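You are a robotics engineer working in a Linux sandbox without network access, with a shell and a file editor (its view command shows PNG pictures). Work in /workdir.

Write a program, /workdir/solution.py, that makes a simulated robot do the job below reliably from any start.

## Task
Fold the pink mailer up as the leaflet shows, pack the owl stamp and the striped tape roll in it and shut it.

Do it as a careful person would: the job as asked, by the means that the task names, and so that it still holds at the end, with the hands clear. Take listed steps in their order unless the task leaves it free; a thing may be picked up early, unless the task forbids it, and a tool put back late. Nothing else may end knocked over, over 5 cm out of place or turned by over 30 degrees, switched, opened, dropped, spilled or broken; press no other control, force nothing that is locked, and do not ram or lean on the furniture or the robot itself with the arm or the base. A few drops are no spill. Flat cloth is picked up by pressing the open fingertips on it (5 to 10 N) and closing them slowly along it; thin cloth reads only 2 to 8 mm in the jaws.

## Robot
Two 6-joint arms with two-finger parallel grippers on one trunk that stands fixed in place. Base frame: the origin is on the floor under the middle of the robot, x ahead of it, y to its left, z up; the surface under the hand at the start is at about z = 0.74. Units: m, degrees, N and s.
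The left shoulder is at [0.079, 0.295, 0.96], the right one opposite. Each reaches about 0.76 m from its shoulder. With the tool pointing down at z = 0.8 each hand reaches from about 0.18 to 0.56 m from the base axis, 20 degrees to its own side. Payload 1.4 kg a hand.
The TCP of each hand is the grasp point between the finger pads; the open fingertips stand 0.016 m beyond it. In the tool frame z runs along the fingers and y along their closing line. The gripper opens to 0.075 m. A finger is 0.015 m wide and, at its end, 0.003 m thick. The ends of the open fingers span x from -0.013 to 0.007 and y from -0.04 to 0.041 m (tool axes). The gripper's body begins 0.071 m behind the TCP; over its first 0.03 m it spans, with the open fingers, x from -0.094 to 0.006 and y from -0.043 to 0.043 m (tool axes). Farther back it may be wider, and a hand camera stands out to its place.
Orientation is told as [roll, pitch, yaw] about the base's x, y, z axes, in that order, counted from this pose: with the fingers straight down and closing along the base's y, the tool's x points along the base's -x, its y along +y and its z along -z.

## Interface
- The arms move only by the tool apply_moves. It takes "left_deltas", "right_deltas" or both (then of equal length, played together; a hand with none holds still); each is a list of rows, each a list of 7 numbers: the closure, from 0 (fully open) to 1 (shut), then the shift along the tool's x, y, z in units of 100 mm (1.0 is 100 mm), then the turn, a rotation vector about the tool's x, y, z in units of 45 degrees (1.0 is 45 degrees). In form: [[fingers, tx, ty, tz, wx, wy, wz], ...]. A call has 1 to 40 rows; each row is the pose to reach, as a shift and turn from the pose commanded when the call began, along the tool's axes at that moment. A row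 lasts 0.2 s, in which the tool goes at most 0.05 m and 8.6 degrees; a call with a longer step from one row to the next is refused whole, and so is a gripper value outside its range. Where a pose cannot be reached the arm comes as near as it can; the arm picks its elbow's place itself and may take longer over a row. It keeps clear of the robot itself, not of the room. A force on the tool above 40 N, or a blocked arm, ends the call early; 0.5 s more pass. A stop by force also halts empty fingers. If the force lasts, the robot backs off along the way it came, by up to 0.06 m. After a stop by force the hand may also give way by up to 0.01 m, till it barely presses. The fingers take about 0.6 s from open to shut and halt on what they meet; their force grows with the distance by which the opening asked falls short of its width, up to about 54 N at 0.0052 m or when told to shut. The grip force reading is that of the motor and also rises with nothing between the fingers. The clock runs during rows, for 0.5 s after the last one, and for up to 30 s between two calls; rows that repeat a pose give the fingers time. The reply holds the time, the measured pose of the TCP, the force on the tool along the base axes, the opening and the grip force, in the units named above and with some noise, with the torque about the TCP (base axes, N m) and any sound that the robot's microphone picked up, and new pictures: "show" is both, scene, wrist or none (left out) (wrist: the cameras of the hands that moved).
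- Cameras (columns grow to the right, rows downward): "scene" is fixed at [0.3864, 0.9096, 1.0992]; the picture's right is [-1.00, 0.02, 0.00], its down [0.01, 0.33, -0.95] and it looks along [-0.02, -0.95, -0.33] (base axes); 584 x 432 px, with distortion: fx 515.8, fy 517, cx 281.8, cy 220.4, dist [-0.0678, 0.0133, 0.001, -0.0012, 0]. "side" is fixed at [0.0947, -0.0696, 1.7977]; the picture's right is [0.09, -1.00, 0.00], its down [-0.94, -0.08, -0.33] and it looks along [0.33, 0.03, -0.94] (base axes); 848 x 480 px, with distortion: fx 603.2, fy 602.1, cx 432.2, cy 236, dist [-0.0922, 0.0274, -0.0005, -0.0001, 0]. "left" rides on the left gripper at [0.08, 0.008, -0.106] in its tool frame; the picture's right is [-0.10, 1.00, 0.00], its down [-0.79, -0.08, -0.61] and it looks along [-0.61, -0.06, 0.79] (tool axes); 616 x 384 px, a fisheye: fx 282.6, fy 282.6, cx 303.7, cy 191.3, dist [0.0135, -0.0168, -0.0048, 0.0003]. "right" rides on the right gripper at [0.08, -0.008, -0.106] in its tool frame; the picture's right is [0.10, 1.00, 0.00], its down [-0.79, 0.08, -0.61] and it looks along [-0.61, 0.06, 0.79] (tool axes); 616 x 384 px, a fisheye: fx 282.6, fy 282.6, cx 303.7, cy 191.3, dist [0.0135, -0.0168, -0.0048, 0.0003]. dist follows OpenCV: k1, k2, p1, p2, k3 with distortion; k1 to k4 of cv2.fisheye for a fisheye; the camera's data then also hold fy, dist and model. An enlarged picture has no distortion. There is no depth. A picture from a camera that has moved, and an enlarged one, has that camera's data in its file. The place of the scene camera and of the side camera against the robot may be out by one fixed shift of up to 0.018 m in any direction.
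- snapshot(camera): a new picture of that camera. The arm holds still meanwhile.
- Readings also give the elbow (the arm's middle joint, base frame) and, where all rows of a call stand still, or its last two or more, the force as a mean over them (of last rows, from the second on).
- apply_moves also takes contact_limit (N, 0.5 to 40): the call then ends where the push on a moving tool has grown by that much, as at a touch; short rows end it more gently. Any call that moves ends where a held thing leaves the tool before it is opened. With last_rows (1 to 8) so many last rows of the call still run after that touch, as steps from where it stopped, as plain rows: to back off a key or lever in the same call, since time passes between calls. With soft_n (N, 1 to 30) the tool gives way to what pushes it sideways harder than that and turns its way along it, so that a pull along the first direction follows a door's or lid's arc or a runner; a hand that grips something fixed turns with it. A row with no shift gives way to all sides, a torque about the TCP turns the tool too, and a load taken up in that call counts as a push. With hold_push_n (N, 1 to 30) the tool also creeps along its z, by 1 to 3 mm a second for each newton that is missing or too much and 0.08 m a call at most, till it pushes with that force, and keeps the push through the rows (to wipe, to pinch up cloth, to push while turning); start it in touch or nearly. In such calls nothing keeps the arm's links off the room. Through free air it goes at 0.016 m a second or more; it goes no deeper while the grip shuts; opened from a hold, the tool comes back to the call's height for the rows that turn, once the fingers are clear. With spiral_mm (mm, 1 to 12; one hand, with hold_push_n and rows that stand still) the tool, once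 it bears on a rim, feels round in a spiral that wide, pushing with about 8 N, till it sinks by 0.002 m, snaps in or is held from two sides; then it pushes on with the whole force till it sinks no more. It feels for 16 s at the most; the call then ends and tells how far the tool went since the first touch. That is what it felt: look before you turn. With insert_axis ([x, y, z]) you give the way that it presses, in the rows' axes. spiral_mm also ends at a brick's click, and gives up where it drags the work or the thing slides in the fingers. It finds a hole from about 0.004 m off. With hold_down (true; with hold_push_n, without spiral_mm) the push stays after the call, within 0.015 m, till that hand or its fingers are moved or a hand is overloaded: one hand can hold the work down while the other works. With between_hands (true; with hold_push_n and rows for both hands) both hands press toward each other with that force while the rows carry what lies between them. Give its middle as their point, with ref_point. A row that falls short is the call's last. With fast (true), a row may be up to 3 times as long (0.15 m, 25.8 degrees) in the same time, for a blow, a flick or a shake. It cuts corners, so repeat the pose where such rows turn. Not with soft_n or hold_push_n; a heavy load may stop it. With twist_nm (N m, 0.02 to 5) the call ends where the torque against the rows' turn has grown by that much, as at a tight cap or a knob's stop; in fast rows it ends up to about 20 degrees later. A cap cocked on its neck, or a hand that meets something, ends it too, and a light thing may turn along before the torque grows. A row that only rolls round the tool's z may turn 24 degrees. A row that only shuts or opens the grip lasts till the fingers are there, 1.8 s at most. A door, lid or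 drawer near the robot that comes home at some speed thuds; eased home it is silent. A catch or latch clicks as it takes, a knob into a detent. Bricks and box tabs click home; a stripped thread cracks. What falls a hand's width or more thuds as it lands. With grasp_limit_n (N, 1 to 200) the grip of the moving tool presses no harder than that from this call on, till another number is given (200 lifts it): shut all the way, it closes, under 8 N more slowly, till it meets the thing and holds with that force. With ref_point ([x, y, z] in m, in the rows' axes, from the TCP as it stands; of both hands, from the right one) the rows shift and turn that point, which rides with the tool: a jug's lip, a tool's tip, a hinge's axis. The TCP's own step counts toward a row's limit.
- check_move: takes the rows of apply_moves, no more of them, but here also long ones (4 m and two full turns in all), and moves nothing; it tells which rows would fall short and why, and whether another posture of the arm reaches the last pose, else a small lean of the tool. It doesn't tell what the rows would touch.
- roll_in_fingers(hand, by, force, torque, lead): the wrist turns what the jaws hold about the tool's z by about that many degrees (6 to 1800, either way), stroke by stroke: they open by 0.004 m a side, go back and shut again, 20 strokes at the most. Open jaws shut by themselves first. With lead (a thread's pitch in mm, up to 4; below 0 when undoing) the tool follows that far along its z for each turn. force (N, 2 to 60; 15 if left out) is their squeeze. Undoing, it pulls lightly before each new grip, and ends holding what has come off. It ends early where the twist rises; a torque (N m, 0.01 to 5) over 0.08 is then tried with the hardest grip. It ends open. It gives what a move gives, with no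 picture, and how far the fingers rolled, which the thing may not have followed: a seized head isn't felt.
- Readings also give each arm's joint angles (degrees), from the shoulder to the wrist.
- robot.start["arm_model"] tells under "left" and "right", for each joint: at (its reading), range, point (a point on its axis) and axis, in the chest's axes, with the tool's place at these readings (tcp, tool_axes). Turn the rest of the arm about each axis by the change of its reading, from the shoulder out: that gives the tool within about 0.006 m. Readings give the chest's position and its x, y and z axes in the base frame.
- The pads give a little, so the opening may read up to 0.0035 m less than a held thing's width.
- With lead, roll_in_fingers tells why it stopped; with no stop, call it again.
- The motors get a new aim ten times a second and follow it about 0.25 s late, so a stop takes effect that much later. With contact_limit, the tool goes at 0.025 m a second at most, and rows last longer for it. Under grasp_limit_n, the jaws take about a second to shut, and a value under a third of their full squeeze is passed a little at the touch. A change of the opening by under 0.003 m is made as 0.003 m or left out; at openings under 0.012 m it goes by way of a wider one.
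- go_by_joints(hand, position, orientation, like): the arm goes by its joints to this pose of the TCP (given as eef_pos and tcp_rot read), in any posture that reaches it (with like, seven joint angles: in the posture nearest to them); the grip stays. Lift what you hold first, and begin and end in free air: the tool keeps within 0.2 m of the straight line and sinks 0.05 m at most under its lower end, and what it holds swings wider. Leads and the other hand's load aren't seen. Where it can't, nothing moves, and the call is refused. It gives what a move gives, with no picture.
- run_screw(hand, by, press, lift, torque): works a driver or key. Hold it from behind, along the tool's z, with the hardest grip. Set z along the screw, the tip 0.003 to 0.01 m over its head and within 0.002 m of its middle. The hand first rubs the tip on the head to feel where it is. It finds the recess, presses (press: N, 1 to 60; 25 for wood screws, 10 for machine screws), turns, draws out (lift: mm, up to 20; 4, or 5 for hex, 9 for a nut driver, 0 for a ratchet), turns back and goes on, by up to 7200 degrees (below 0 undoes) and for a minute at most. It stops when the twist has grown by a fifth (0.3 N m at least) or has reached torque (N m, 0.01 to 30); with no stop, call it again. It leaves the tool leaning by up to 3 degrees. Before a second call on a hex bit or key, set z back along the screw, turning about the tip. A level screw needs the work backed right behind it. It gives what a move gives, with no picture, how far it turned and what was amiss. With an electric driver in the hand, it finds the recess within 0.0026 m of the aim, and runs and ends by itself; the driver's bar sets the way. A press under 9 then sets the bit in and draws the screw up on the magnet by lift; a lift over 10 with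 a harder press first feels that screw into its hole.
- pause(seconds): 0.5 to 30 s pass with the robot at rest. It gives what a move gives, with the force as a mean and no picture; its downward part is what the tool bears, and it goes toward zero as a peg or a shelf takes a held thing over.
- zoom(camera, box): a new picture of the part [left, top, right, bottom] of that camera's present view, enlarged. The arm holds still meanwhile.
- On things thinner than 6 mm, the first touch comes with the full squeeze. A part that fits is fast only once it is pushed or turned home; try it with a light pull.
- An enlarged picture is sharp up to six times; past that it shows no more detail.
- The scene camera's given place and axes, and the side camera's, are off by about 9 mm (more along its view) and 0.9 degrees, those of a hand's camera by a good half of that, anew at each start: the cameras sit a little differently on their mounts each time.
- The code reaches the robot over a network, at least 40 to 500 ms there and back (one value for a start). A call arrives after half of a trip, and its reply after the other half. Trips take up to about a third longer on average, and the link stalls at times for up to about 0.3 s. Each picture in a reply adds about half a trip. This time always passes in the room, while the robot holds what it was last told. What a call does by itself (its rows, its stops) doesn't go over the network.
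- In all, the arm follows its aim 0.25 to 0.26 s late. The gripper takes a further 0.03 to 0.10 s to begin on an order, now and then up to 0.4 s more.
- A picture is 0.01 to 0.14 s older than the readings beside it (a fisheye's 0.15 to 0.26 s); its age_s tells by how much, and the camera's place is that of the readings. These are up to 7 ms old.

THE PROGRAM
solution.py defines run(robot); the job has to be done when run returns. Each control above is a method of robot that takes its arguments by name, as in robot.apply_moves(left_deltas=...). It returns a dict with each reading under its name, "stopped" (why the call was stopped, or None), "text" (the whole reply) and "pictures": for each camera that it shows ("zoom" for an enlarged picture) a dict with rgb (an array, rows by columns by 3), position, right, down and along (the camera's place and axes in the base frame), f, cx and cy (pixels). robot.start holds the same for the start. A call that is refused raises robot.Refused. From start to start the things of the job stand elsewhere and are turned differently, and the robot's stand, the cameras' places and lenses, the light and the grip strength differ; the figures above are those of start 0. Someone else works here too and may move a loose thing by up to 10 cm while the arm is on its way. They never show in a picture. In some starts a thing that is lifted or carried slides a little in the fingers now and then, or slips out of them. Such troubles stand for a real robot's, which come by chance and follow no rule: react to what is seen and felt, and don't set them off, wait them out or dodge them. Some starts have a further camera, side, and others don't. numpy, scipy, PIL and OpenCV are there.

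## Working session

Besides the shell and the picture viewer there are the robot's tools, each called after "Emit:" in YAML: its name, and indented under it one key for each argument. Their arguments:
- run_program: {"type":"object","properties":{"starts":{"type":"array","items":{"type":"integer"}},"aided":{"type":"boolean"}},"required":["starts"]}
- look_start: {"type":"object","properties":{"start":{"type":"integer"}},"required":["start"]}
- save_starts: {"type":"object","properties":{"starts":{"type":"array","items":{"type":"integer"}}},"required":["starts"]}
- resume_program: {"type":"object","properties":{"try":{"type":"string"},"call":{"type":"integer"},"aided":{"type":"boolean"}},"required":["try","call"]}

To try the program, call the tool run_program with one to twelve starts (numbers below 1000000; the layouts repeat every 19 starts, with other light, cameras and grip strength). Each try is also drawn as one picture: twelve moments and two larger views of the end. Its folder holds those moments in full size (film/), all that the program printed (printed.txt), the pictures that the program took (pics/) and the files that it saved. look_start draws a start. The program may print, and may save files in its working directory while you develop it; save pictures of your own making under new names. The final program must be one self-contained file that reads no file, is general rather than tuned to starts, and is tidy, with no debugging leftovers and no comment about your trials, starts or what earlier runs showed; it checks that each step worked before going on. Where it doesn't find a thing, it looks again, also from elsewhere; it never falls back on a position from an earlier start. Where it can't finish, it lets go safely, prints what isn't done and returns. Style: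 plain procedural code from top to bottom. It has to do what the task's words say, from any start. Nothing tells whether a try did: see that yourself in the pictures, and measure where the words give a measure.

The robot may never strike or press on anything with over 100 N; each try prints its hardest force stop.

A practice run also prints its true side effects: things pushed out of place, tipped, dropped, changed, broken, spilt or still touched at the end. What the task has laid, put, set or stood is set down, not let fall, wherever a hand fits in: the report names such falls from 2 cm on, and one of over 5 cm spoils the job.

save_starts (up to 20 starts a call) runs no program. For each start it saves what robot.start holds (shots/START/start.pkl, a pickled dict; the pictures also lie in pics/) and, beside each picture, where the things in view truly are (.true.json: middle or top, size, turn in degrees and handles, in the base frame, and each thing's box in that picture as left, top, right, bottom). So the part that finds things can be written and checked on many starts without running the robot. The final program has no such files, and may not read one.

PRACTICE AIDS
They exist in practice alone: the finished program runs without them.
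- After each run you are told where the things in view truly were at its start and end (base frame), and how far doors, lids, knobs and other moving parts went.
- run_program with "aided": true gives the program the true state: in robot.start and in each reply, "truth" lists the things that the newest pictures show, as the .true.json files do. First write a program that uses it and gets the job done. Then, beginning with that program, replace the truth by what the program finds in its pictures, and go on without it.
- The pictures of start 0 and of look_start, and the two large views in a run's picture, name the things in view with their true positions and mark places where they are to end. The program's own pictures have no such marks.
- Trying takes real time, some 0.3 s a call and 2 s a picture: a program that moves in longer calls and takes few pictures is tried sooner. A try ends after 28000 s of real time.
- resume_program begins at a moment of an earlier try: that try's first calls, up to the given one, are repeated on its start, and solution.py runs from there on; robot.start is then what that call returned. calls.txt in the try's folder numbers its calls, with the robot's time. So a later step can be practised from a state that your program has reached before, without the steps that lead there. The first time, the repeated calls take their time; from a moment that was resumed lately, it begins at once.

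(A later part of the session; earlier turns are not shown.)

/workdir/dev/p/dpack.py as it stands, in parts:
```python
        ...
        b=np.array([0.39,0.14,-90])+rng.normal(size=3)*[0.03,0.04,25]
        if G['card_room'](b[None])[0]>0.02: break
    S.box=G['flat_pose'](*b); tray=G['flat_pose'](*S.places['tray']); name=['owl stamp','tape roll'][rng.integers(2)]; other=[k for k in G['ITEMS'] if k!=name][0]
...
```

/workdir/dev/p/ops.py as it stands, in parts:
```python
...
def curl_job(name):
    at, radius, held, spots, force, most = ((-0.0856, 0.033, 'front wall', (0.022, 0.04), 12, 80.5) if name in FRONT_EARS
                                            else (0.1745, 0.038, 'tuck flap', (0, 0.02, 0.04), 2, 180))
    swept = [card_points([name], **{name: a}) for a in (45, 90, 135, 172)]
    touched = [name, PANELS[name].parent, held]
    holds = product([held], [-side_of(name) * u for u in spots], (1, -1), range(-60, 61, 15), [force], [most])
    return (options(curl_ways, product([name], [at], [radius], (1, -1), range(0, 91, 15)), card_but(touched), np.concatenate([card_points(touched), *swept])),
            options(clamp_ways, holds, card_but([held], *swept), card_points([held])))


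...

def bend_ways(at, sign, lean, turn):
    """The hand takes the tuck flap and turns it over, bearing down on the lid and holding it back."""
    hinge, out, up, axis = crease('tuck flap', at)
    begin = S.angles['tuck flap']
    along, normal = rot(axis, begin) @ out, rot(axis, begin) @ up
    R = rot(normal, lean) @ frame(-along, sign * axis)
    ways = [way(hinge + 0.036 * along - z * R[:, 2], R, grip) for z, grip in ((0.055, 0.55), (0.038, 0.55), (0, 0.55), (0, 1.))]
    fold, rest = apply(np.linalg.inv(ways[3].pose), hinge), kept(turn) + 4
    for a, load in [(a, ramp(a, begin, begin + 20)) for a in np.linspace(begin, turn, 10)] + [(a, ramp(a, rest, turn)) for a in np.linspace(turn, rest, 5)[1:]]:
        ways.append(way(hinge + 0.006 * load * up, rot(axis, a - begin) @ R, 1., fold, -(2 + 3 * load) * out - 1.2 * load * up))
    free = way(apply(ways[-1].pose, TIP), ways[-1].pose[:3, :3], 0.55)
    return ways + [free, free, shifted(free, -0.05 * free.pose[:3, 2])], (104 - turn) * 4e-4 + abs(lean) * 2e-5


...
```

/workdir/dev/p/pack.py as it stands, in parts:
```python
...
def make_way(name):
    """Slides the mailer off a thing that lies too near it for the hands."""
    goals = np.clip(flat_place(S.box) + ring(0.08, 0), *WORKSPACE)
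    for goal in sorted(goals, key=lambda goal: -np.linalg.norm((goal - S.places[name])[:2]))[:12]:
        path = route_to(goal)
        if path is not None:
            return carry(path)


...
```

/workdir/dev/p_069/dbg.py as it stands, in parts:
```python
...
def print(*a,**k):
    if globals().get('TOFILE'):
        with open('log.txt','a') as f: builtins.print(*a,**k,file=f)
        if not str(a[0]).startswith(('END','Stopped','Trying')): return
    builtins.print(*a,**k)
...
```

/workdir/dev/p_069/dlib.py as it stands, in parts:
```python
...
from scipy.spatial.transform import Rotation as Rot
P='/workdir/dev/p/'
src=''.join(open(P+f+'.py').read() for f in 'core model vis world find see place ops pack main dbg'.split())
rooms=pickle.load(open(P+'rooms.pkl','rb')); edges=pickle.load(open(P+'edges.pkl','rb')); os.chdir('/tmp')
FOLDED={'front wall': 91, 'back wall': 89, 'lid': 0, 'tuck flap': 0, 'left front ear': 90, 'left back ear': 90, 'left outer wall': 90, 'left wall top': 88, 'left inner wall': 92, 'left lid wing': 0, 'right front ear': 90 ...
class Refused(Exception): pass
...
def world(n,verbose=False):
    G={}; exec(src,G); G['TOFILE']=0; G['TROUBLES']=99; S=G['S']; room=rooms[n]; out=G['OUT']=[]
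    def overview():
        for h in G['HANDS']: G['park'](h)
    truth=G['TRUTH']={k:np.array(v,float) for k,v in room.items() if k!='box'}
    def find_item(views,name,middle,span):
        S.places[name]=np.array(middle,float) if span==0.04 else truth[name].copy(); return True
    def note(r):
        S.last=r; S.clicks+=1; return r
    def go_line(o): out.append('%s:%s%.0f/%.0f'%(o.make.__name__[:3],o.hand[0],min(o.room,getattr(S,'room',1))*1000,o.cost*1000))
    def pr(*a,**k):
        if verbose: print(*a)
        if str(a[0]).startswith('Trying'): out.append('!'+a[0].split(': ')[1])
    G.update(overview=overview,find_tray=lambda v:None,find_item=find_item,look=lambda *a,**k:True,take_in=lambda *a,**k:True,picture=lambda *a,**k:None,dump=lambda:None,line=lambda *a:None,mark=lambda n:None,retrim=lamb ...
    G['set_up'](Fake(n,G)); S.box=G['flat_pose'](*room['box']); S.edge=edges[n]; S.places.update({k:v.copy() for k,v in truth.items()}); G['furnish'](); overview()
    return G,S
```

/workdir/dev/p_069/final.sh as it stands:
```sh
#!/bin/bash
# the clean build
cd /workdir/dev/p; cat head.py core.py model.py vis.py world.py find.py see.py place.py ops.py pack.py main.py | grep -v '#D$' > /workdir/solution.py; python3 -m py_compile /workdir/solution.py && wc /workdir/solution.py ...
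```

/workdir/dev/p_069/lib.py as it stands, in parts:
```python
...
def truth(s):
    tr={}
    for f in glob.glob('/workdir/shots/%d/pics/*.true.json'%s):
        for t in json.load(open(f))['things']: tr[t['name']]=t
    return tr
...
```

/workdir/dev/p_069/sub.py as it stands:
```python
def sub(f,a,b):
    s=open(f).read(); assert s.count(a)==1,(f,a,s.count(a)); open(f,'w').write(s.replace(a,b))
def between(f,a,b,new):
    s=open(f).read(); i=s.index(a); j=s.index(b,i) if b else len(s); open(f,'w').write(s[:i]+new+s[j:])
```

```bash
cd /workdir/dev/p; export OMP_NUM_THREADS=1 OPENBLAS_NUM_THREADS=1; python3 - <<'E'
from sub import *
sub('ops.py',"(104 - turn) * 4e-4","(104 - turn) * 9e-4")
E
cat > /tmp/a.py <<'E'
import sys; sys.path.insert(0,'/workdir/dev/p')
from dlib import *
for seed in range(22):
    G,S=world(seed%19); rng=np.random.default_rng(seed); t=time.time()
    S.angles.update(FOLDED); S.angles.update({'lid':1,'tuck flap':0,'left lid wing':92,'right lid wing':92}); S.locked=['left','right']
    for h in G['HANDS']: S.offset[h]=rng.normal(size=6)*[0.6,0.6,0.6,2,2,2.5]
    for k in G['ITEMS']: del S.places[k]; S.packed[k]=(0,0)
    G['furnish']()
    while 1:
        b=np.array([0.385,0.135,-82])+rng.normal(size=3)*[0.015,0.02,18]
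        if G['card_room'](b[None])[0]>0.02: break
    S.box=G['flat_pose'](*b); old=G['go_line']
    G['go_line']=lambda o:(old(o),o.make.__name__=='bend_ways' and G['OUT'].append(str(o.choice).replace(' ','')))
    try: G['insist'](*G['STEPS'][8]); r='ok'
    except G['Trouble'] as e: r=e
    print(b[2].round(),'->',G['flat_place'](S.box).round(2).tolist(),r,'%.0fs'%(time.time()-t),*G['OUT'][:7],flush=True)
E
timeout 400 python3 /tmp/a.py | cut -c1-170
```

```text
-104.0 -> [0.36, 0.12, -69.01] ok 27s car:l75/0 ben:r27/1 (-0.05,1,-60,104) car:l79/0 clo:l41/3 pre:l68/0
-91.0 -> [0.36, 0.12, -69.01] ok 30s car:l74/0 ben:r21/1 (-0.05,1,-60,104) car:l73/0 clo:l35/3 pre:l62/0
-74.0 -> [0.36, 0.12, -69.01] ok 29s car:l68/0 ben:r24/1 (-0.05,1,-60,104) car:l68/0 clo:l30/3 pre:l58/0
-101.0 -> [0.37, 0.11, -70.31] ok 31s car:l71/0 ben:r16/1 (-0.05,1,-60,104) car:l74/0 clo:l35/3 pre:l63/0
-109.0 -> [0.35, 0.14, -70.18] ok 30s car:l72/0 ben:r20/1 (-0.05,1,-60,104) car:l81/0 clo:l41/3 pre:l72/0
-78.0 -> [0.36, 0.14, -65.25] ok 28s car:l82/0 ben:r24/2 (0.05,1,-90,104) car:l81/0 clo:l43/3 pre:l71/0
-92.0 -> [0.38, 0.14, -127.24] ok 34s car:l52/0 ben:r30/1 (-0.05,1,-60,104) car:l64/0 clo:r43/3 pre:l63/0
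-83.0 -> [0.38, 0.14, -127.24] ok 31s car:l74/0 ben:r24/1 (-0.05,1,-60,104) car:l48/0 clo:r44/3 pre:l60/0
-94.0 -> [0.38, 0.14, -127.24] ok 24s car:l60/0 ben:r27/1 (-0.05,1,-60,104) car:l56/0 clo:r42/3 pre:l62/0
-67.0 -> [0.37, 0.11, -70.31] ok 29s car:l78/0 ben:r20/2 (0.05,1,-90,104) car:l76/0 clo:l40/3 pre:l68/0
-100.0 -> [0.36, 0.12, -69.01] ok 31s car:l76/0 ben:r24/1 (-0.05,1,-60,104) car:l79/0 clo:l41/3 pre:l69/0
-89.0 -> [0.36, 0.12, -69.01] ok 12s ben:r16/8 (-0.05,1,-60,96) car:l76/0 clo:l37/3 pre:l65/0
-98.0 -> [0.37, 0.11, -70.31] ok 28s car:l82/0 ben:r18/1 (-0.05,1,-60,104) car:l79/0 clo:l40/3 pre:l68/0
-69.0 -> [0.36, 0.12, -69.01] ok 27s car:l75/0 ben:r19/1 (-0.05,1,-60,104) car:l78/0 clo:l41/3 pre:l68/0
```

```bash
cd /workdir/dev/p; export OMP_NUM_THREADS=1 OPENBLAS_NUM_THREADS=1; python3 - <<'E'
from sub import *
sub('ops.py',"(104 - turn) * 9e-4","(104 - turn) * 4e-4")
E
./final.sh 2>&1 | head -1; diff /workdir/dev/solution_069.py /workdir/solution.py; cp /workdir/solution.py /workdir/dev/solution_078.py; rm -rf /workdir/dev/p_078; cp -r /workdir/dev/p /workdir/dev/p_078; pgrep -fa python3 | head
```

```text
  2104  13792 100605 /workdir/solution.py
26c26
< S = SimpleNamespace(carrying=None, clicks=0, places={}, packed={}, locked=[], folds=(), tried=[], adrift=set(), shut=False)
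---
> S = SimpleNamespace(carrying=None, clicks=0, places={}, packed={}, locked=[], folds=(), tried=[], adrift=set(), bent=False, shut=False)
1784a1785
>     S.bent = True
1877c1878,1881
< def put_ways(name, at, sign, lean):
---
> def put_ways(name, at, sign, lean, taken):
>     """The hand leans but little, or the fingers' wide roots would jam between the walls; a thing taken at another lean tips flat."""
>     if abs(lean - taken) > 30:
>         return [], 0
1880c1884
<     return ways[:2] + [pushing(ways[2], -3 * UP)], abs(lean) * 1e-4
---
>     return ways[:2] + [pushing(ways[2], -3 * UP)], abs(lean) * 1e-4 + abs(lean - taken) * 5e-4
1897c1901
<     return options(put_ways, product([name], slots, (1, -1), leans), card_but(['base'], **OPEN_BOX), hands=[h], least=0.009), None
---
>     return options(put_ways, product([name], slots, (1, -1), (0, -15), leans), card_but(['base'], **OPEN_BOX), hands=[h], least=0.009), None
1958c1962
<         h, lean, ways = reach_for(name, [put.hand], [put.choice[3]])
---
>         h, lean, ways = reach_for(name, [put.hand], [put.choice[4]])
2060c2064
<     flaps = short_of(84, WINGS)() + short_of(40, ['tuck flap'])()
---
>     flaps = short_of(84, WINGS)() + short_of(40 if S.bent else 52, ['tuck flap'])()
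```

Emit:
run_program:
  starts: [147,149,134,135,136,137,138,139,140,141,145,151]

```text
start 147: the program ran to its end; ended at 1743 s after 953 calls; force stops 0; side effects: none; picture: runs/078_start147/film.png
truly, at the start (base frame, m): pink mailer middle [0.441, 0.222, 0.741], turned -114.0 degrees; owl stamp middle [0.562, -0.187, 0.753], turned 65.0 degrees; pink mailer inside top [0.445, 0.22, 0.743], turned -114.0 degrees; striped tape roll middle [0.491, -0.146, 0.753], turned -120.0 degrees; pink mailer right front ear middle [0.324, 0.156, 0.741], turned to -0.0 degrees (shut 90.0, open 0.0); pink mailer right outer wall middle [0.393, 0.112, 0.741], turned to -0.0 degrees (shut 90.0, open 0.0); pink mailer right wall top middle [0.379, 0.08, 0.741], turned to -0.0 degrees (shut 90.0, open 0.0); pink mailer right inner wall middle [0.366, 0.048, 0.741], turned to -0.0 degrees (shut 90.0, open 0.0); pink mailer front wall middle [0.365, 0.255, 0.741], turned to 0.0 degrees (shut 90.0, open 0.0); pink mailer right back ear middle [0.473, 0.09, 0.741], turned to 0.0 degrees (shut 90.0, open 0.0); pink mailer back wall middle [0.517, 0.188, 0.741], turned to -0.0 degrees (shut 90.0, open 0.0); pink mailer left front ear middle [0.409, 0.353, 0.741], turned to -0.0 degrees (shut 90.0, open 0.0); pink mailer right lid wing middle [0.552, 0.064, 0.741], turned to 0.0 degrees (shut 90.0, open 0.0); pink mailer left outer wall middle [0.489, 0.332, 0.741], turned to -0.0 degrees (shut 90.0, open 0.0); pink mailer lid middle [0.592, 0.156, 0.741], turned to -0.0 degrees (shut 90.0, open 0.0); pink mailer left back ear middle [0.559, 0.288, 0.741], turned to 0.0 degrees (shut 90.0, open 0.0)
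truly, at the end (base frame, m): pink mailer middle [0.418, 0.124, 0.741], turned -129.0 degrees; owl stamp middle [0.396, 0.096, 0.752], turned 140.0 degrees; pink mailer inside top [0.421, 0.121, 0.743], turned -129.0 degrees; striped tape roll middle [0.436, 0.145, 0.752], turned -82.0 degrees; pink mailer left wall top middle [0.472, 0.19, 0.805], turned to 89.7 degrees (shut 90.0, open 0.0)
truly, parts that move: pink mailer right front ear turns from 90 (shut) to 0 (open) degrees: -0 at the start, -55.2 to 172 on the way, 89.5 at the end; pink mailer right outer wall turns from 90 (shut) to 0 (open) degrees: -0 at the start, -0.2 to 90.5 on the way, 89.6 at the end; pink mailer right wall top turns from 90 (shut) to 0 (open) degrees: -0 at the start, -1 to 94.4 on the way, 93 at the end; pink mailer right inner wall turns from 90 (shut) to 0 (open) degrees: -0 at the start, -0.7 to 111.8 on the way, 86.3 at the end; pink mailer front wall turns from 90 (shut) to 0 (open) degrees: 0 at the start, 0 to 154 on the way, 89.2 at the end; pink mailer right back ear turns from 90 (shut) to 0 (open) degrees: 0 at the start, 0 to 168.9 on the way, 89.5 at the end; pink mailer back wall turns from 90 (shut) to 0 (open) degrees: -0 at the start, -0.1 to 91.2 on the way, 91.2 at the end; pink mailer left front ear turns from 90 (shut) to 0 (open) degrees: -0 at the start, -55.2 to 172 on the way, 89.4 at the end

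start 149: the program ran to its end; ended at 1428 s after 825 calls; force stops 0; side effects: none; picture: runs/078_start149/film.png
truly, at the start (base frame, m): pink mailer middle [0.31, 0.209, 0.741], turned -97.0 degrees; owl stamp middle [0.403, -0.102, 0.753], turned -65.0 degrees; pink mailer inside top [0.314, 0.209, 0.743], turned -97.0 degrees; striped tape roll middle [0.48, -0.074, 0.753], turned 110.0 degrees; pink mailer left outer wall middle [0.325, 0.329, 0.741], turned to -0.0 degrees (shut 90.0, open 0.0); pink mailer front wall middle [0.228, 0.219, 0.741], turned to 0.0 degrees (shut 90.0, open 0.0); pink mailer left front ear middle [0.242, 0.326, 0.741], turned to -0.0 degrees (shut 90.0, open 0.0); pink mailer back wall middle [0.393, 0.199, 0.741], turned to -0.0 degrees (shut 90.0, open 0.0); pink mailer left wall top middle [0.329, 0.363, 0.741], turned to -0.0 degrees (shut 90.0, open 0.0); pink mailer left back ear middle [0.404, 0.306, 0.741], turned to 0.0 degrees (shut 90.0, open 0.0); pink mailer left inner wall middle [0.333, 0.397, 0.741], turned to -0.0 degrees (shut 90.0, open 0.0); pink mailer right outer wall middle [0.296, 0.09, 0.741], turned to -0.0 degrees (shut 90.0, open 0.0); pink mailer right front ear middle [0.217, 0.112, 0.741], turned to -0.0 degrees (shut 90.0, open 0.0); pink mailer right back ear middle [0.379, 0.093, 0.741], turned to 0.0 degrees (shut 90.0, open 0.0); pink mailer lid middle [0.474, 0.19, 0.741], turned to -0.0 degrees (shut 90.0, open 0.0); pink mailer left lid wing middle [0.485, 0.289, 0.741], turned to 0.0 degrees (shut 90.0, open 0.0)
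truly, at the end (base frame, m): pink mailer middle [0.358, 0.131, 0.741], turned -82.0 degrees; owl stamp middle [0.351, 0.169, 0.752], turned 9.0 degrees; pink mailer inside top [0.362, 0.132, 0.743], turned -82.0 degrees; striped tape roll middle [0.362, 0.101, 0.752], turned 39.0 degrees; pink mailer left wall top middle [0.345, 0.216, 0.804], turned to 93.1 degrees (shut 90.0, open 0.0); pink mailer left outer wall middle [0.345, 0.219, 0.773], turned to 89.6 degrees (shut 90.0, open 0.0); pink mailer left lid wing middle [0.348, 0.207, 0.779], turned to 92.8 degrees (shut 90.0, open 0.0); pink mailer left inner wall middle [0.346, 0.212, 0.773], turned to 86.3 degrees (shut 90.0, open 0.0); pink mailer lid middle [0.358, 0.131, 0.802], turned to 91.5 degrees (shut 90.0, open 0.0)
truly, parts that move: pink mailer left outer wall turns from 90 (shut) to 0 (open) degrees: -0 at the start, -0.2 to 90.5 on the way, 89.6 at the end; pink mailer front wall turns from 90 (shut) to 0 (open) degrees: 0 at the start, 0 to 149.8 on the way, 89.2 at the end; pink mailer left front ear turns from 90 (shut) to 0 (open) degrees: -0 at the start, -40 to 172 on the way, 89.5 at the end; pink mailer back wall turns from 90 (shut) to 0 (open) degrees: -0 at the start, -0.1 to 91.2 on the way, 91.2 at the end; pink mailer left wall top turns from 90 (shut) to 0 (open) degrees: -0 at the start, -0.7 to 98 on the way, 93.1 at the end; pink mailer left back ear turns from 90 (shut) to 0 (open) degrees: 0 at the start, 0 to 164 on the way, 89.5 at the end; pink mailer left inner wall turns from 90 (shut) to 0 (open) degrees: -0 at the start, -0.1 to 109 on the way, 86.3 at the end; pink mailer right outer wall turns from 90 (shut) to 0 (open) degrees: -0 at the start, -0.2 to 90.5 on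 the way, 89.6 at the end

start 134: the program ran to its end; ended at 1400 s after 838 calls; force stops 0; side effects: none; picture: runs/078_start134/film.png
truly, at the start (base frame, m): pink mailer middle [0.333, 0.11, 0.741], turned -109.0 degrees; owl stamp middle [0.411, -0.25, 0.753], turned -45.0 degrees; pink mailer inside top [0.336, 0.109, 0.743], turned -109.0 degrees; striped tape roll middle [0.474, -0.198, 0.753], turned 130.0 degrees; pink mailer front wall middle [0.254, 0.137, 0.741], turned to 0.0 degrees (shut 90.0, open 0.0); pink mailer back wall middle [0.411, 0.083, 0.741], turned to -0.0 degrees (shut 90.0, open 0.0); pink mailer left outer wall middle [0.372, 0.224, 0.741], turned to -0.0 degrees (shut 90.0, open 0.0); pink mailer left front ear middle [0.291, 0.238, 0.741], turned to -0.0 degrees (shut 90.0, open 0.0); pink mailer right outer wall middle [0.293, -0.003, 0.741], turned to -0.0 degrees (shut 90.0, open 0.0); pink mailer right front ear middle [0.22, 0.035, 0.741], turned to -0.0 degrees (shut 90.0, open 0.0); pink mailer left back ear middle [0.445, 0.185, 0.741], turned to 0.0 degrees (shut 90.0, open 0.0); pink mailer right back ear middle [0.375, -0.018, 0.741], turned to 0.0 degrees (shut 90.0, open 0.0); pink mailer left wall top middle [0.383, 0.257, 0.741], turned to -0.0 degrees (shut 90.0, open 0.0); pink mailer right wall top middle [0.282, -0.036, 0.741], turned to -0.0 degrees (shut 90.0, open 0.0); pink mailer lid middle [0.488, 0.057, 0.741], turned to -0.0 degrees (shut 90.0, open 0.0); pink mailer left inner wall middle [0.394, 0.289, 0.741], turned to -0.0 degrees (shut 90.0, open 0.0)
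truly, at the end (base frame, m): pink mailer middle [0.383, 0.128, 0.741], turned -89.0 degrees; owl stamp middle [0.383, 0.095, 0.752], turned 2.0 degrees; pink mailer inside top [0.387, 0.129, 0.743], turned -89.0 degrees; striped tape roll middle [0.379, 0.149, 0.752], turned -157.0 degrees; pink mailer left wall top middle [0.381, 0.214, 0.805], turned to 88.1 degrees (shut 90.0, open 0.0); pink mailer left outer wall middle [0.381, 0.217, 0.773], turned to 89.6 degrees (shut 90.0, open 0.0); pink mailer left lid wing middle [0.383, 0.204, 0.779], turned to 92.5 degrees (shut 90.0, open 0.0); pink mailer left inner wall middle [0.381, 0.21, 0.774], turned to 91.2 degrees (shut 90.0, open 0.0); pink mailer lid middle [0.383, 0.128, 0.802], turned to 91.5 degrees (shut 90.0, open 0.0)
truly, parts that move: pink mailer front wall turns from 90 (shut) to 0 (open) degrees: 0 at the start, 0 to 153.6 on the way, 89.2 at the end; pink mailer back wall turns from 90 (shut) to 0 (open) degrees: -0 at the start, -0.1 to 91.2 on the way, 91.2 at the end; pink mailer left outer wall turns from 90 (shut) to 0 (open) degrees: -0 at the start, -0.2 to 90.4 on the way, 89.6 at the end; pink mailer left front ear turns from 90 (shut) to 0 (open) degrees: -0 at the start, -53.8 to 172 on the way, 89.4 at the end; pink mailer right outer wall turns from 90 (shut) to 0 (open) degrees: -0 at the start, -0.2 to 90.4 on the way, 89.6 at the end; pink mailer right front ear turns from 90 (shut) to 0 (open) degrees: -0 at the start, -53.8 to 172 on the way, 89.5 at the end; pink mailer left back ear turns from 90 (shut) to 0 (open) degrees: 0 at the start, 0 to 162.9 on the way, 89.5 at the end; pink mailer right back ear turns from 90 (shut) to 0 (open) degrees: 0 at the start, 0 to 171.2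 on the way, 89.5 at the end

start 135: the program ran to its end; ended at 1694 s after 951 calls; force stops 0; side effects: none; picture: runs/078_start135/film.png
truly, at the start (base frame, m): pink mailer middle [0.302, 0.109, 0.741], turned -70.0 degrees; owl stamp middle [0.4, -0.236, 0.753], turned 85.0 degrees; pink mailer inside top [0.306, 0.111, 0.743], turned -70.0 degrees; striped tape roll middle [0.32, -0.222, 0.753], turned -100.0 degrees; pink mailer back wall middle [0.38, 0.138, 0.741], turned to -0.0 degrees (shut 90.0, open 0.0); pink mailer right outer wall middle [0.344, -0.003, 0.741], turned to -0.0 degrees (shut 90.0, open 0.0); pink mailer right back ear middle [0.416, 0.036, 0.741], turned to 0.0 degrees (shut 90.0, open 0.0); pink mailer front wall middle [0.225, 0.081, 0.741], turned to 0.0 degrees (shut 90.0, open 0.0); pink mailer right front ear middle [0.263, -0.02, 0.741], turned to -0.0 degrees (shut 90.0, open 0.0); pink mailer right wall top middle [0.356, -0.036, 0.741], turned to -0.0 degrees (shut 90.0, open 0.0); pink mailer right inner wall middle [0.368, -0.068, 0.741], turned to -0.0 degrees (shut 90.0, open 0.0); pink mailer left outer wall middle [0.261, 0.222, 0.741], turned to -0.0 degrees (shut 90.0, open 0.0); pink mailer lid middle [0.457, 0.166, 0.741], turned to -0.0 degrees (shut 90.0, open 0.0); pink mailer left back ear middle [0.342, 0.238, 0.741], turned to 0.0 degrees (shut 90.0, open 0.0); order tray middle [0.361, -0.229, 0.744], turned 80.0 degrees; pink mailer right lid wing middle [0.491, 0.072, 0.741], turned to 0.0 degrees (shut 90.0, open 0.0)
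truly, at the end (base frame, m): pink mailer middle [0.355, 0.113, 0.741], turned -70.0 degrees; owl stamp middle [0.365, 0.086, 0.752], turned -160.0 degrees; pink mailer inside top [0.359, 0.114, 0.743], turned -70.0 degrees; striped tape roll middle [0.346, 0.134, 0.752], turned -12.0 degrees; pink mailer left wall top middle [0.326, 0.193, 0.804], turned to 93.1 degrees (shut 90.0, open 0.0); pink mailer left outer wall middle [0.325, 0.196, 0.773], turned to 89.6 degrees (shut 90.0, open 0.0); pink mailer left lid wing middle [0.331, 0.185, 0.779], turned to 91.7 degrees (shut 90.0, open 0.0); pink mailer left inner wall middle [0.327, 0.189, 0.773], turned to 86.2 degrees (shut 90.0, open 0.0); order tray middle [0.361, -0.229, 0.744], turned 80.0 degrees
truly, parts that move: pink mailer back wall turns from 90 (shut) to 0 (open) degrees: -0 at the start, -0.1 to 91.2 on the way, 91.2 at the end; pink mailer right outer wall turns from 90 (shut) to 0 (open) degrees: -0 at the start, -0.2 to 90.4 on the way, 89.6 at the end; pink mailer right back ear turns from 90 (shut) to 0 (open) degrees: 0 at the start, 0 to 169.9 on the way, 89.5 at the end; pink mailer front wall turns from 90 (shut) to 0 (open) degrees: 0 at the start, 0 to 149.3 on the way, 89.2 at the end; pink mailer right front ear turns from 90 (shut) to 0 (open) degrees: -0 at the start, -38 to 172 on the way, 89.4 at the end; pink mailer right wall top turns from 90 (shut) to 0 (open) degrees: -0 at the start, -1.1 to 99 on the way, 86.2 at the end; pink mailer right inner wall turns from 90 (shut) to 0 (open) degrees: -0 at the start, -0 to 111.1 on the way, 93.1 at the end; pink mailer left outer wall turns from 90 (shut) to 0 (open) degrees: -0 at the start, -0.2 to 90.4 on the way, 89.6 at the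 end

start 136: the program ran to its end; ended at 1536 s after 873 calls; force stops 0; side effects: none; picture: runs/078_start136/film.png
truly, at the start (base frame, m): pink mailer middle [0.279, 0.13, 0.741], turned -88.0 degrees; owl stamp middle [0.398, -0.224, 0.753], turned 142.0 degrees; pink mailer inside top [0.283, 0.13, 0.743], turned -88.0 degrees; striped tape roll middle [0.342, -0.283, 0.753], turned -43.0 degrees; pink mailer front wall middle [0.196, 0.127, 0.741], turned to 0.0 degrees (shut 90.0, open 0.0); pink mailer right outer wall middle [0.283, 0.01, 0.741], turned to -0.0 degrees (shut 90.0, open 0.0); pink mailer right front ear middle [0.201, 0.019, 0.741], turned to -0.0 degrees (shut 90.0, open 0.0); pink mailer back wall middle [0.362, 0.132, 0.741], turned to -0.0 degrees (shut 90.0, open 0.0); pink mailer right wall top middle [0.284, -0.025, 0.741], turned to -0.0 degrees (shut 90.0, open 0.0); pink mailer right back ear middle [0.364, 0.025, 0.741], turned to 0.0 degrees (shut 90.0, open 0.0); pink mailer left front ear middle [0.193, 0.234, 0.741], turned to -0.0 degrees (shut 90.0, open 0.0); pink mailer left outer wall middle [0.274, 0.25, 0.741], turned to -0.0 degrees (shut 90.0, open 0.0); pink mailer right inner wall middle [0.285, -0.059, 0.741], turned to -0.0 degrees (shut 90.0, open 0.0); pink mailer left back ear middle [0.356, 0.24, 0.741], turned to 0.0 degrees (shut 90.0, open 0.0); pink mailer left wall top middle [0.273, 0.284, 0.741], turned to -0.0 degrees (shut 90.0, open 0.0); pink mailer lid middle [0.443, 0.135, 0.741], turned to -0.0 degrees (shut 90.0, open 0.0)
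truly, at the end (base frame, m): pink mailer middle [0.349, 0.108, 0.741], turned -72.0 degrees; owl stamp middle [0.346, 0.132, 0.752], turned -161.0 degrees; pink mailer inside top [0.352, 0.109, 0.743], turned -72.0 degrees; striped tape roll middle [0.362, 0.083, 0.752], turned 34.0 degrees; pink mailer left wall top middle [0.322, 0.189, 0.804], turned to 93.4 degrees (shut 90.0, open 0.0); pink mailer left outer wall middle [0.321, 0.192, 0.773], turned to 89.6 degrees (shut 90.0, open 0.0); pink mailer left lid wing middle [0.327, 0.18, 0.779], turned to 92.8 degrees (shut 90.0, open 0.0); order tray middle [0.371, -0.253, 0.744], turned 137.0 degrees; pink mailer left inner wall middle [0.323, 0.185, 0.773], turned to 85.9 degrees (shut 90.0, open 0.0)
truly, parts that move: pink mailer front wall turns from 90 (shut) to 0 (open) degrees: 0 at the start, 0 to 152.7 on the way, 89.2 at the end; pink mailer right outer wall turns from 90 (shut) to 0 (open) degrees: -0 at the start, -0.1 to 90.5 on the way, 89.6 at the end; pink mailer right front ear turns from 90 (shut) to 0 (open) degrees: -0 at the start, -50.8 to 172 on the way, 89.4 at the end; pink mailer back wall turns from 90 (shut) to 0 (open) degrees: -0 at the start, -0.1 to 91.2 on the way, 91.2 at the end; pink mailer right wall top turns from 90 (shut) to 0 (open) degrees: -0 at the start, -0.8 to 98.5 on the way, 93.3 at the end; pink mailer right back ear turns from 90 (shut) to 0 (open) degrees: 0 at the start, 0 to 170.7 on the way, 89.5 at the end; pink mailer left front ear turns from 90 (shut) to 0 (open) degrees: -0 at the start, -50.8 to 172 on the way, 89.4 at the end; pink mailer left outer wall turns from 90 (shut) to 0 (open) degrees: -0 at the start, -0.2 to 90.5 on the way, 89.6 at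 the end

start 137: the program ran to its end; ended at 1618 s after 866 calls; force stops 0; side effects: none; picture: runs/078_start137/film.png
truly, at the start (base frame, m): pink mailer middle [0.31, 0.173, 0.741], turned -79.0 degrees; owl stamp middle [0.464, -0.177, 0.753], turned -169.0 degrees; pink mailer inside top [0.314, 0.174, 0.743], turned -79.0 degrees; striped tape roll middle [0.473, -0.258, 0.753], turned 6.0 degrees; pink mailer right inner wall middle [0.346, -0.012, 0.741], turned to -0.0 degrees (shut 90.0, open 0.0); pink mailer right wall top middle [0.34, 0.021, 0.741], turned to -0.0 degrees (shut 90.0, open 0.0); pink mailer front wall middle [0.229, 0.157, 0.741], turned to 0.0 degrees (shut 90.0, open 0.0); pink mailer right outer wall middle [0.333, 0.055, 0.741], turned to -0.0 degrees (shut 90.0, open 0.0); pink mailer back wall middle [0.391, 0.189, 0.741], turned to -0.0 degrees (shut 90.0, open 0.0); pink mailer right front ear middle [0.251, 0.052, 0.741], turned to -0.0 degrees (shut 90.0, open 0.0); pink mailer right back ear middle [0.411, 0.083, 0.741], turned to 0.0 degrees (shut 90.0, open 0.0); pink mailer left front ear middle [0.209, 0.263, 0.741], turned to -0.0 degrees (shut 90.0, open 0.0); pink mailer left outer wall middle [0.287, 0.291, 0.741], turned to -0.0 degrees (shut 90.0, open 0.0); order tray middle [0.468, -0.217, 0.744], turned -174.0 degrees; pink mailer left back ear middle [0.369, 0.294, 0.741], turned to 0.0 degrees (shut 90.0, open 0.0); pink mailer left wall top middle [0.28, 0.325, 0.741], turned to -0.0 degrees (shut 90.0, open 0.0)
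truly, at the end (base frame, m): pink mailer middle [0.329, 0.172, 0.741], turned -117.0 degrees; owl stamp middle [0.314, 0.136, 0.752], turned 154.0 degrees; pink mailer inside top [0.333, 0.17, 0.743], turned -117.0 degrees; striped tape roll middle [0.322, 0.21, 0.752], turned 19.0 degrees; pink mailer left wall top middle [0.367, 0.248, 0.804], turned to 93.3 degrees (shut 90.0, open 0.0); pink mailer left lid wing middle [0.364, 0.239, 0.779], turned to 94.1 degrees (shut 90.0, open 0.0); pink mailer left outer wall middle [0.369, 0.251, 0.773], turned to 89.6 degrees (shut 90.0, open 0.0); pink mailer left inner wall middle [0.366, 0.245, 0.773], turned to 86.0 degrees (shut 90.0, open 0.0); pink mailer lid middle [0.33, 0.172, 0.802], turned to 91.5 degrees (shut 90.0, open 0.0); pink mailer front wall middle [0.283, 0.195, 0.773], turned to 89.2 degrees (shut 90.0, open 0.0); pink mailer tuck flap middle [0.286, 0.194, 0.772], turned to 88.1 degrees (shut 90.0, open 0.0)
truly, parts that move: pink mailer right inner wall turns from 90 (shut) to 0 (open) degrees: -0 at the start, -0.3 to 103.9 on the way, 86.5 at the end; pink mailer right wall top turns from 90 (shut) to 0 (open) degrees: -0 at the start, -0.7 to 94.8 on the way, 92.9 at the end; pink mailer front wall turns from 90 (shut) to 0 (open) degrees: 0 at the start, 0 to 147.5 on the way, 89.2 at the end; pink mailer right outer wall turns from 90 (shut) to 0 (open) degrees: -0 at the start, -0.2 to 90.7 on the way, 89.6 at the end; pink mailer back wall turns from 90 (shut) to 0 (open) degrees: -0 at the start, -0.2 to 91.2 on the way, 91.2 at the end; pink mailer right front ear turns from 90 (shut) to 0 (open) degrees: -0 at the start, -30.1 to 172 on the way, 89.5 at the end; pink mailer right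 back ear turns from 90 (shut) to 0 (open) degrees: 0 at the start, 0 to 172 on the way, 89.5 at the end; pink mailer left front ear turns from 90 (shut) to 0 (open) degrees: -0 at the start, -30.1 to 172 on the way, 89.4 at the end

start 138: the program ran to its end; ended at 1670 s after 961 calls; force stops 0; side effects: none; picture: runs/078_start138/film.png
truly, at the start (base frame, m): pink mailer middle [0.28, 0.142, 0.741], turned -58.0 degrees; owl stamp middle [0.268, -0.184, 0.753], turned -125.0 degrees; pink mailer inside top [0.283, 0.144, 0.743], turned -58.0 degrees; striped tape roll middle [0.331, -0.237, 0.753], turned 50.0 degrees; pink mailer back wall middle [0.35, 0.186, 0.741], turned to -0.0 degrees (shut 90.0, open 0.0); pink mailer right outer wall middle [0.343, 0.04, 0.741], turned to -0.0 degrees (shut 90.0, open 0.0); pink mailer right back ear middle [0.406, 0.094, 0.741], turned to 0.0 degrees (shut 90.0, open 0.0); pink mailer front wall middle [0.21, 0.098, 0.741], turned to 0.0 degrees (shut 90.0, open 0.0); pink mailer right front ear middle [0.268, 0.008, 0.741], turned to -0.0 degrees (shut 90.0, open 0.0); pink mailer right wall top middle [0.362, 0.011, 0.741], turned to -0.0 degrees (shut 90.0, open 0.0); pink mailer left outer wall middle [0.216, 0.244, 0.741], turned to -0.0 degrees (shut 90.0, open 0.0); pink mailer lid middle [0.419, 0.23, 0.741], turned to -0.0 degrees (shut 90.0, open 0.0); pink mailer left back ear middle [0.291, 0.276, 0.741], turned to 0.0 degrees (shut 90.0, open 0.0); pink mailer right inner wall middle [0.38, -0.018, 0.741], turned to -0.0 degrees (shut 90.0, open 0.0); pink mailer right lid wing middle [0.472, 0.145, 0.741], turned to 0.0 degrees (shut 90.0, open 0.0); pink mailer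 left front ear middle [0.153, 0.19, 0.741], turned to -0.0 degrees (shut 90.0, open 0.0)
truly, at the end (base frame, m): pink mailer middle [0.346, 0.118, 0.741], turned -71.0 degrees; owl stamp middle [0.358, 0.09, 0.752], turned -73.0 degrees; pink mailer inside top [0.349, 0.119, 0.743], turned -71.0 degrees; striped tape roll middle [0.34, 0.141, 0.752], turned 159.0 degrees; pink mailer left wall top middle [0.318, 0.199, 0.804], turned to 93.0 degrees (shut 90.0, open 0.0); pink mailer left outer wall middle [0.317, 0.202, 0.773], turned to 89.6 degrees (shut 90.0, open 0.0); pink mailer left lid wing middle [0.322, 0.191, 0.779], turned to 91.3 degrees (shut 90.0, open 0.0); pink mailer left inner wall middle [0.319, 0.195, 0.773], turned to 86.3 degrees (shut 90.0, open 0.0); pink mailer left front ear middle [0.29, 0.189, 0.772], turned to 89.4 degrees (shut 90.0, open 0.0); order tray middle [0.298, -0.21, 0.744], turned -130.0 degrees
truly, parts that move: pink mailer back wall turns from 90 (shut) to 0 (open) degrees: -0 at the start, -0.1 to 91.2 on the way, 91.2 at the end; pink mailer right outer wall turns from 90 (shut) to 0 (open) degrees: -0 at the start, -0.2 to 90.5 on the way, 89.6 at the end; pink mailer right back ear turns from 90 (shut) to 0 (open) degrees: 0 at the start, 0 to 172 on the way, 89.5 at the end; pink mailer front wall turns from 90 (shut) to 0 (open) degrees: 0 at the start, 0 to 154.3 on the way, 89.2 at the end; pink mailer right front ear turns from 90 (shut) to 0 (open) degrees: -0 at the start, -54.9 to 172 on the way, 89.4 at the end; pink mailer right wall top turns from 90 (shut) to 0 (open) degrees: -0 at the start, -1.3 to 99.2 on the way, 86.1 at the end; pink mailer left outer wall turns from 90 (shut) to 0 (open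) degrees: -0 at the start, -0.2 to 90.4 on the way, 89.6 at the end; pink mailer lid turns from 90 (shut) to 0 (open) degrees: -0 at the start, -1.5 to 91.5 on the way, 91.5 at the end
Trying again to lift the front and side flaps: the mailer is not where it was

start 139: the program ran to its end; ended at 1870 s after 905 calls; force stops 0; side effects: none; picture: runs/078_start139/film.png
truly, at the start (base frame, m): pink mailer middle [0.419, 0.116, 0.741], turned -105.0 degrees; owl stamp middle [0.41, -0.171, 0.753], turned 165.0 degrees; pink mailer inside top [0.423, 0.115, 0.743], turned -105.0 degrees; striped tape roll middle [0.383, -0.249, 0.753], turned -20.0 degrees; pink mailer front wall middle [0.339, 0.137, 0.741], turned to 0.0 degrees (shut 90.0, open 0.0); pink mailer right front ear middle [0.313, 0.032, 0.741], turned to -0.0 degrees (shut 90.0, open 0.0); pink mailer right outer wall middle [0.388, 0.0, 0.741], turned to -0.0 degrees (shut 90.0, open 0.0); pink mailer left front ear middle [0.367, 0.24, 0.741], turned to -0.0 degrees (shut 90.0, open 0.0); pink mailer right wall top middle [0.38, -0.034, 0.741], turned to -0.0 degrees (shut 90.0, open 0.0); pink mailer left outer wall middle [0.449, 0.232, 0.741], turned to -0.0 degrees (shut 90.0, open 0.0); pink mailer right inner wall middle [0.371, -0.067, 0.741], turned to -0.0 degrees (shut 90.0, open 0.0); pink mailer back wall middle [0.499, 0.095, 0.741], turned to -0.0 degrees (shut 90.0, open 0.0); pink mailer right back ear middle [0.471, -0.009, 0.741], turned to 0.0 degrees (shut 90.0, open 0.0); pink mailer left wall top middle [0.458, 0.266, 0.741], turned to -0.0 degrees (shut 90.0, open 0.0); pink mailer left back ear middle [0.525, 0.199, 0.741], turned to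 0.0 degrees (shut 90.0, open 0.0); pink mailer left inner wall middle [0.467, 0.298, 0.741], turned to -0.0 degrees (shut 90.0, open 0.0)
truly, at the end (base frame, m): pink mailer middle [0.379, 0.141, 0.741], turned -79.0 degrees; owl stamp middle [0.387, 0.109, 0.752], turned -168.0 degrees; pink mailer inside top [0.383, 0.142, 0.743], turned -79.0 degrees; striped tape roll middle [0.372, 0.169, 0.752], turned 29.0 degrees; pink mailer left wall top middle [0.363, 0.225, 0.804], turned to 93.7 degrees (shut 90.0, open 0.0); pink mailer left outer wall middle [0.363, 0.228, 0.773], turned to 89.6 degrees (shut 90.0, open 0.0); pink mailer left lid wing middle [0.367, 0.215, 0.779], turned to 94.7 degrees (shut 90.0, open 0.0); pink mailer left inner wall middle [0.364, 0.221, 0.773], turned to 85.6 degrees (shut 90.0, open 0.0); order tray middle [0.397, -0.209, 0.744], turned 160.0 degrees
truly, parts that move: pink mailer front wall turns from 90 (shut) to 0 (open) degrees: 0 at the start, 0 to 147.4 on the way, 89.2 at the end; pink mailer right front ear turns from 90 (shut) to 0 (open) degrees: -0 at the start, -29.5 to 172 on the way, 89.4 at the end; pink mailer right outer wall turns from 90 (shut) to 0 (open) degrees: -0 at the start, -0.2 to 90.5 on the way, 89.6 at the end; pink mailer left front ear turns from 90 (shut) to 0 (open) degrees: -0 at the start, -29.5 to 172 on the way, 89.4 at the end; pink mailer right wall top turns from 90 (shut) to 0 (open) degrees: -0 at the start, -0.4 to 99.3 on the way, 94 at the end; pink mailer left outer wall turns from 90 (shut) to 0 (open) degrees: -0 at the start, -0.2 to 90.5 on the way, 89.6 at the end; pink mailer right inner wall turns from 90 (shut) to 0 (open) degrees: -0 at the start, -0.3 to 105.8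 on the way, 85.3 at the end; pink mailer back wall turns from 90 (shut) to 0 (open) degrees: -0 at the start, -0.2 to 91.2 on the way, 91.2 at the end

start 140: the program ran to its end; ended at 1593 s after 945 calls; force stops 0; side effects: none; picture: runs/078_start140/film.png
truly, at the start (base frame, m): pink mailer middle [0.35, 0.21, 0.741], turned -52.0 degrees; owl stamp middle [0.375, -0.127, 0.753], turned -54.0 degrees; pink mailer inside top [0.354, 0.212, 0.743], turned -52.0 degrees; striped tape roll middle [0.446, -0.085, 0.753], turned 121.0 degrees; pink mailer left back ear middle [0.349, 0.345, 0.741], turned to 0.0 degrees (shut 90.0, open 0.0); pink mailer back wall middle [0.416, 0.26, 0.741], turned to -0.0 degrees (shut 90.0, open 0.0); pink mailer left lid wing middle [0.419, 0.389, 0.741], turned to 0.0 degrees (shut 90.0, open 0.0); pink mailer left outer wall middle [0.277, 0.305, 0.741], turned to -0.0 degrees (shut 90.0, open 0.0); pink mailer lid middle [0.481, 0.31, 0.741], turned to -0.0 degrees (shut 90.0, open 0.0); pink mailer left wall top middle [0.256, 0.332, 0.741], turned to -0.0 degrees (shut 90.0, open 0.0); pink mailer right front ear middle [0.351, 0.075, 0.741], turned to -0.0 degrees (shut 90.0, open 0.0); pink mailer left inner wall middle [0.235, 0.359, 0.741], turned to -0.0 degrees (shut 90.0, open 0.0); order tray middle [0.41, -0.107, 0.744], turned -59.0 degrees; pink mailer left front ear middle [0.22, 0.245, 0.741], turned to -0.0 degrees (shut 90.0, open 0.0); pink mailer tuck flap middle [0.542, 0.357, 0.741], turned to -0.0 degrees (shut 90.0, open 0.0); pink mailer right back ear middle [0.481, 0.174, 0.741], turned to 0.0 degrees (shut 90.0, open 0.0)
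truly, at the end (base frame, m): pink mailer middle [0.376, 0.134, 0.741], turned -71.0 degrees; owl stamp middle [0.381, 0.116, 0.752], turned -71.0 degrees; pink mailer inside top [0.38, 0.135, 0.743], turned -71.0 degrees; striped tape roll middle [0.363, 0.16, 0.752], turned -146.0 degrees; pink mailer left wall top middle [0.348, 0.215, 0.804], turned to 91.3 degrees (shut 90.0, open 0.0); pink mailer left outer wall middle [0.347, 0.218, 0.773], turned to 89.6 degrees (shut 90.0, open 0.0); pink mailer left lid wing middle [0.353, 0.206, 0.779], turned to 92.6 degrees (shut 90.0, open 0.0); pink mailer left inner wall middle [0.35, 0.211, 0.774], turned to 88.0 degrees (shut 90.0, open 0.0); pink mailer lid middle [0.377, 0.134, 0.802], turned to 91.5 degrees (shut 90.0, open 0.0)
truly, parts that move: pink mailer left back ear turns from 90 (shut) to 0 (open) degrees: 0 at the start, 0 to 163.1 on the way, 89.5 at the end; pink mailer back wall turns from 90 (shut) to 0 (open) degrees: -0 at the start, -0.1 to 91.2 on the way, 91.2 at the end; pink mailer left lid wing turns from 90 (shut) to 0 (open) degrees: 0 at the start, 0 to 172 on the way, 92.6 at the end; pink mailer left outer wall turns from 90 (shut) to 0 (open) degrees: -0 at the start, -0.2 to 90.4 on the way, 89.6 at the end; pink mailer lid turns from 90 (shut) to 0 (open) degrees: -0 at the start, -1.2 to 91.5 on the way, 91.5 at the end; pink mailer left wall top turns from 90 (shut) to 0 (open) degrees: -0 at the start, -0.7 to 99 on the way, 91.3 at the end; pink mailer right front ear turns from 90 (shut) to 0 (open) degrees: -0 at the start, -41.3 to 172 on the way, 89.5 at the end; pink mailer left inner wall turns from 90 (shut) to 0 (open) degrees: -0 at the start, -0 to 109.7 on the way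, 88 at the end
Trying again to lock the sides: the right hand is held up

start 141: the program ran to its end; ended at 1605 s after 907 calls; force stops 0; side effects: none; picture: runs/078_start141/film.png
truly, at the start (base frame, m): pink mailer middle [0.391, 0.113, 0.741], turned -68.0 degrees; owl stamp middle [0.464, -0.299, 0.753], turned -38.0 degrees; pink mailer inside top [0.395, 0.114, 0.743], turned -68.0 degrees; striped tape roll middle [0.519, -0.239, 0.753], turned 137.0 degrees; pink mailer front wall middle [0.314, 0.082, 0.741], turned to 0.0 degrees (shut 90.0, open 0.0); pink mailer left front ear middle [0.276, 0.182, 0.741], turned to -0.0 degrees (shut 90.0, open 0.0); pink mailer left outer wall middle [0.347, 0.224, 0.741], turned to -0.0 degrees (shut 90.0, open 0.0); pink mailer right front ear middle [0.355, -0.017, 0.741], turned to -0.0 degrees (shut 90.0, open 0.0); pink mailer left wall top middle [0.334, 0.257, 0.741], turned to -0.0 degrees (shut 90.0, open 0.0); pink mailer back wall middle [0.468, 0.143, 0.741], turned to -0.0 degrees (shut 90.0, open 0.0); pink mailer right outer wall middle [0.435, 0.001, 0.741], turned to -0.0 degrees (shut 90.0, open 0.0); pink mailer left back ear middle [0.427, 0.243, 0.741], turned to 0.0 degrees (shut 90.0, open 0.0); pink mailer left inner wall middle [0.322, 0.288, 0.741], turned to -0.0 degrees (shut 90.0, open 0.0); pink mailer right wall top middle [0.448, -0.031, 0.741], turned to -0.0 degrees (shut 90.0, open 0.0); pink mailer right back ear middle [0.507, 0.043, 0.741], turned to 0.0 degrees (shut 90.0, open 0.0); pink mailer right inner wall middle [0.461, -0.063, 0.741], turned to -0.0 degrees (shut 90.0, open 0.0)
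truly, at the end (base frame, m): pink mailer middle [0.348, 0.109, 0.741], turned -72.0 degrees; owl stamp middle [0.358, 0.074, 0.752], turned 18.0 degrees; pink mailer inside top [0.352, 0.111, 0.743], turned -72.0 degrees; striped tape roll middle [0.34, 0.128, 0.752], turned -135.0 degrees; pink mailer left wall top middle [0.322, 0.19, 0.804], turned to 92.8 degrees (shut 90.0, open 0.0); pink mailer left outer wall middle [0.321, 0.194, 0.773], turned to 89.6 degrees (shut 90.0, open 0.0); pink mailer left lid wing middle [0.326, 0.182, 0.779], turned to 94.2 degrees (shut 90.0, open 0.0); pink mailer left inner wall middle [0.323, 0.187, 0.774], turned to 86.5 degrees (shut 90.0, open 0.0)
truly, parts that move: pink mailer front wall turns from 90 (shut) to 0 (open) degrees: 0 at the start, 0 to 153.5 on the way, 89.2 at the end; pink mailer left front ear turns from 90 (shut) to 0 (open) degrees: -0 at the start, -53.6 to 172 on the way, 89.4 at the end; pink mailer left outer wall turns from 90 (shut) to 0 (open) degrees: -0 at the start, -0.6 to 90.4 on the way, 89.6 at the end; pink mailer right front ear turns from 90 (shut) to 0 (open) degrees: -0 at the start, -53.6 to 172 on the way, 89.5 at the end; pink mailer left wall top turns from 90 (shut) to 0 (open) degrees: -0 at the start, -0.7 to 99.4 on the way, 92.8 at the end; pink mailer back wall turns from 90 (shut) to 0 (open) degrees: -0 at the start, -0.1 to 91.2 on the way, 91.2 at the end; pink mailer right outer wall turns from 90 (shut) to 0 (open) degrees: -0 at the start, -0.2 to 90.5 on the way, 89.6 at the end; pink mailer left back ear turns from 90 (shut) to 0 (open) degrees: 0 at the start, 0 to 166 on the way, 89.5 at the end

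start 145: the program ran to its end; ended at 1807 s after 914 calls; force stops 0; side effects: none; picture: runs/078_start145/film.png
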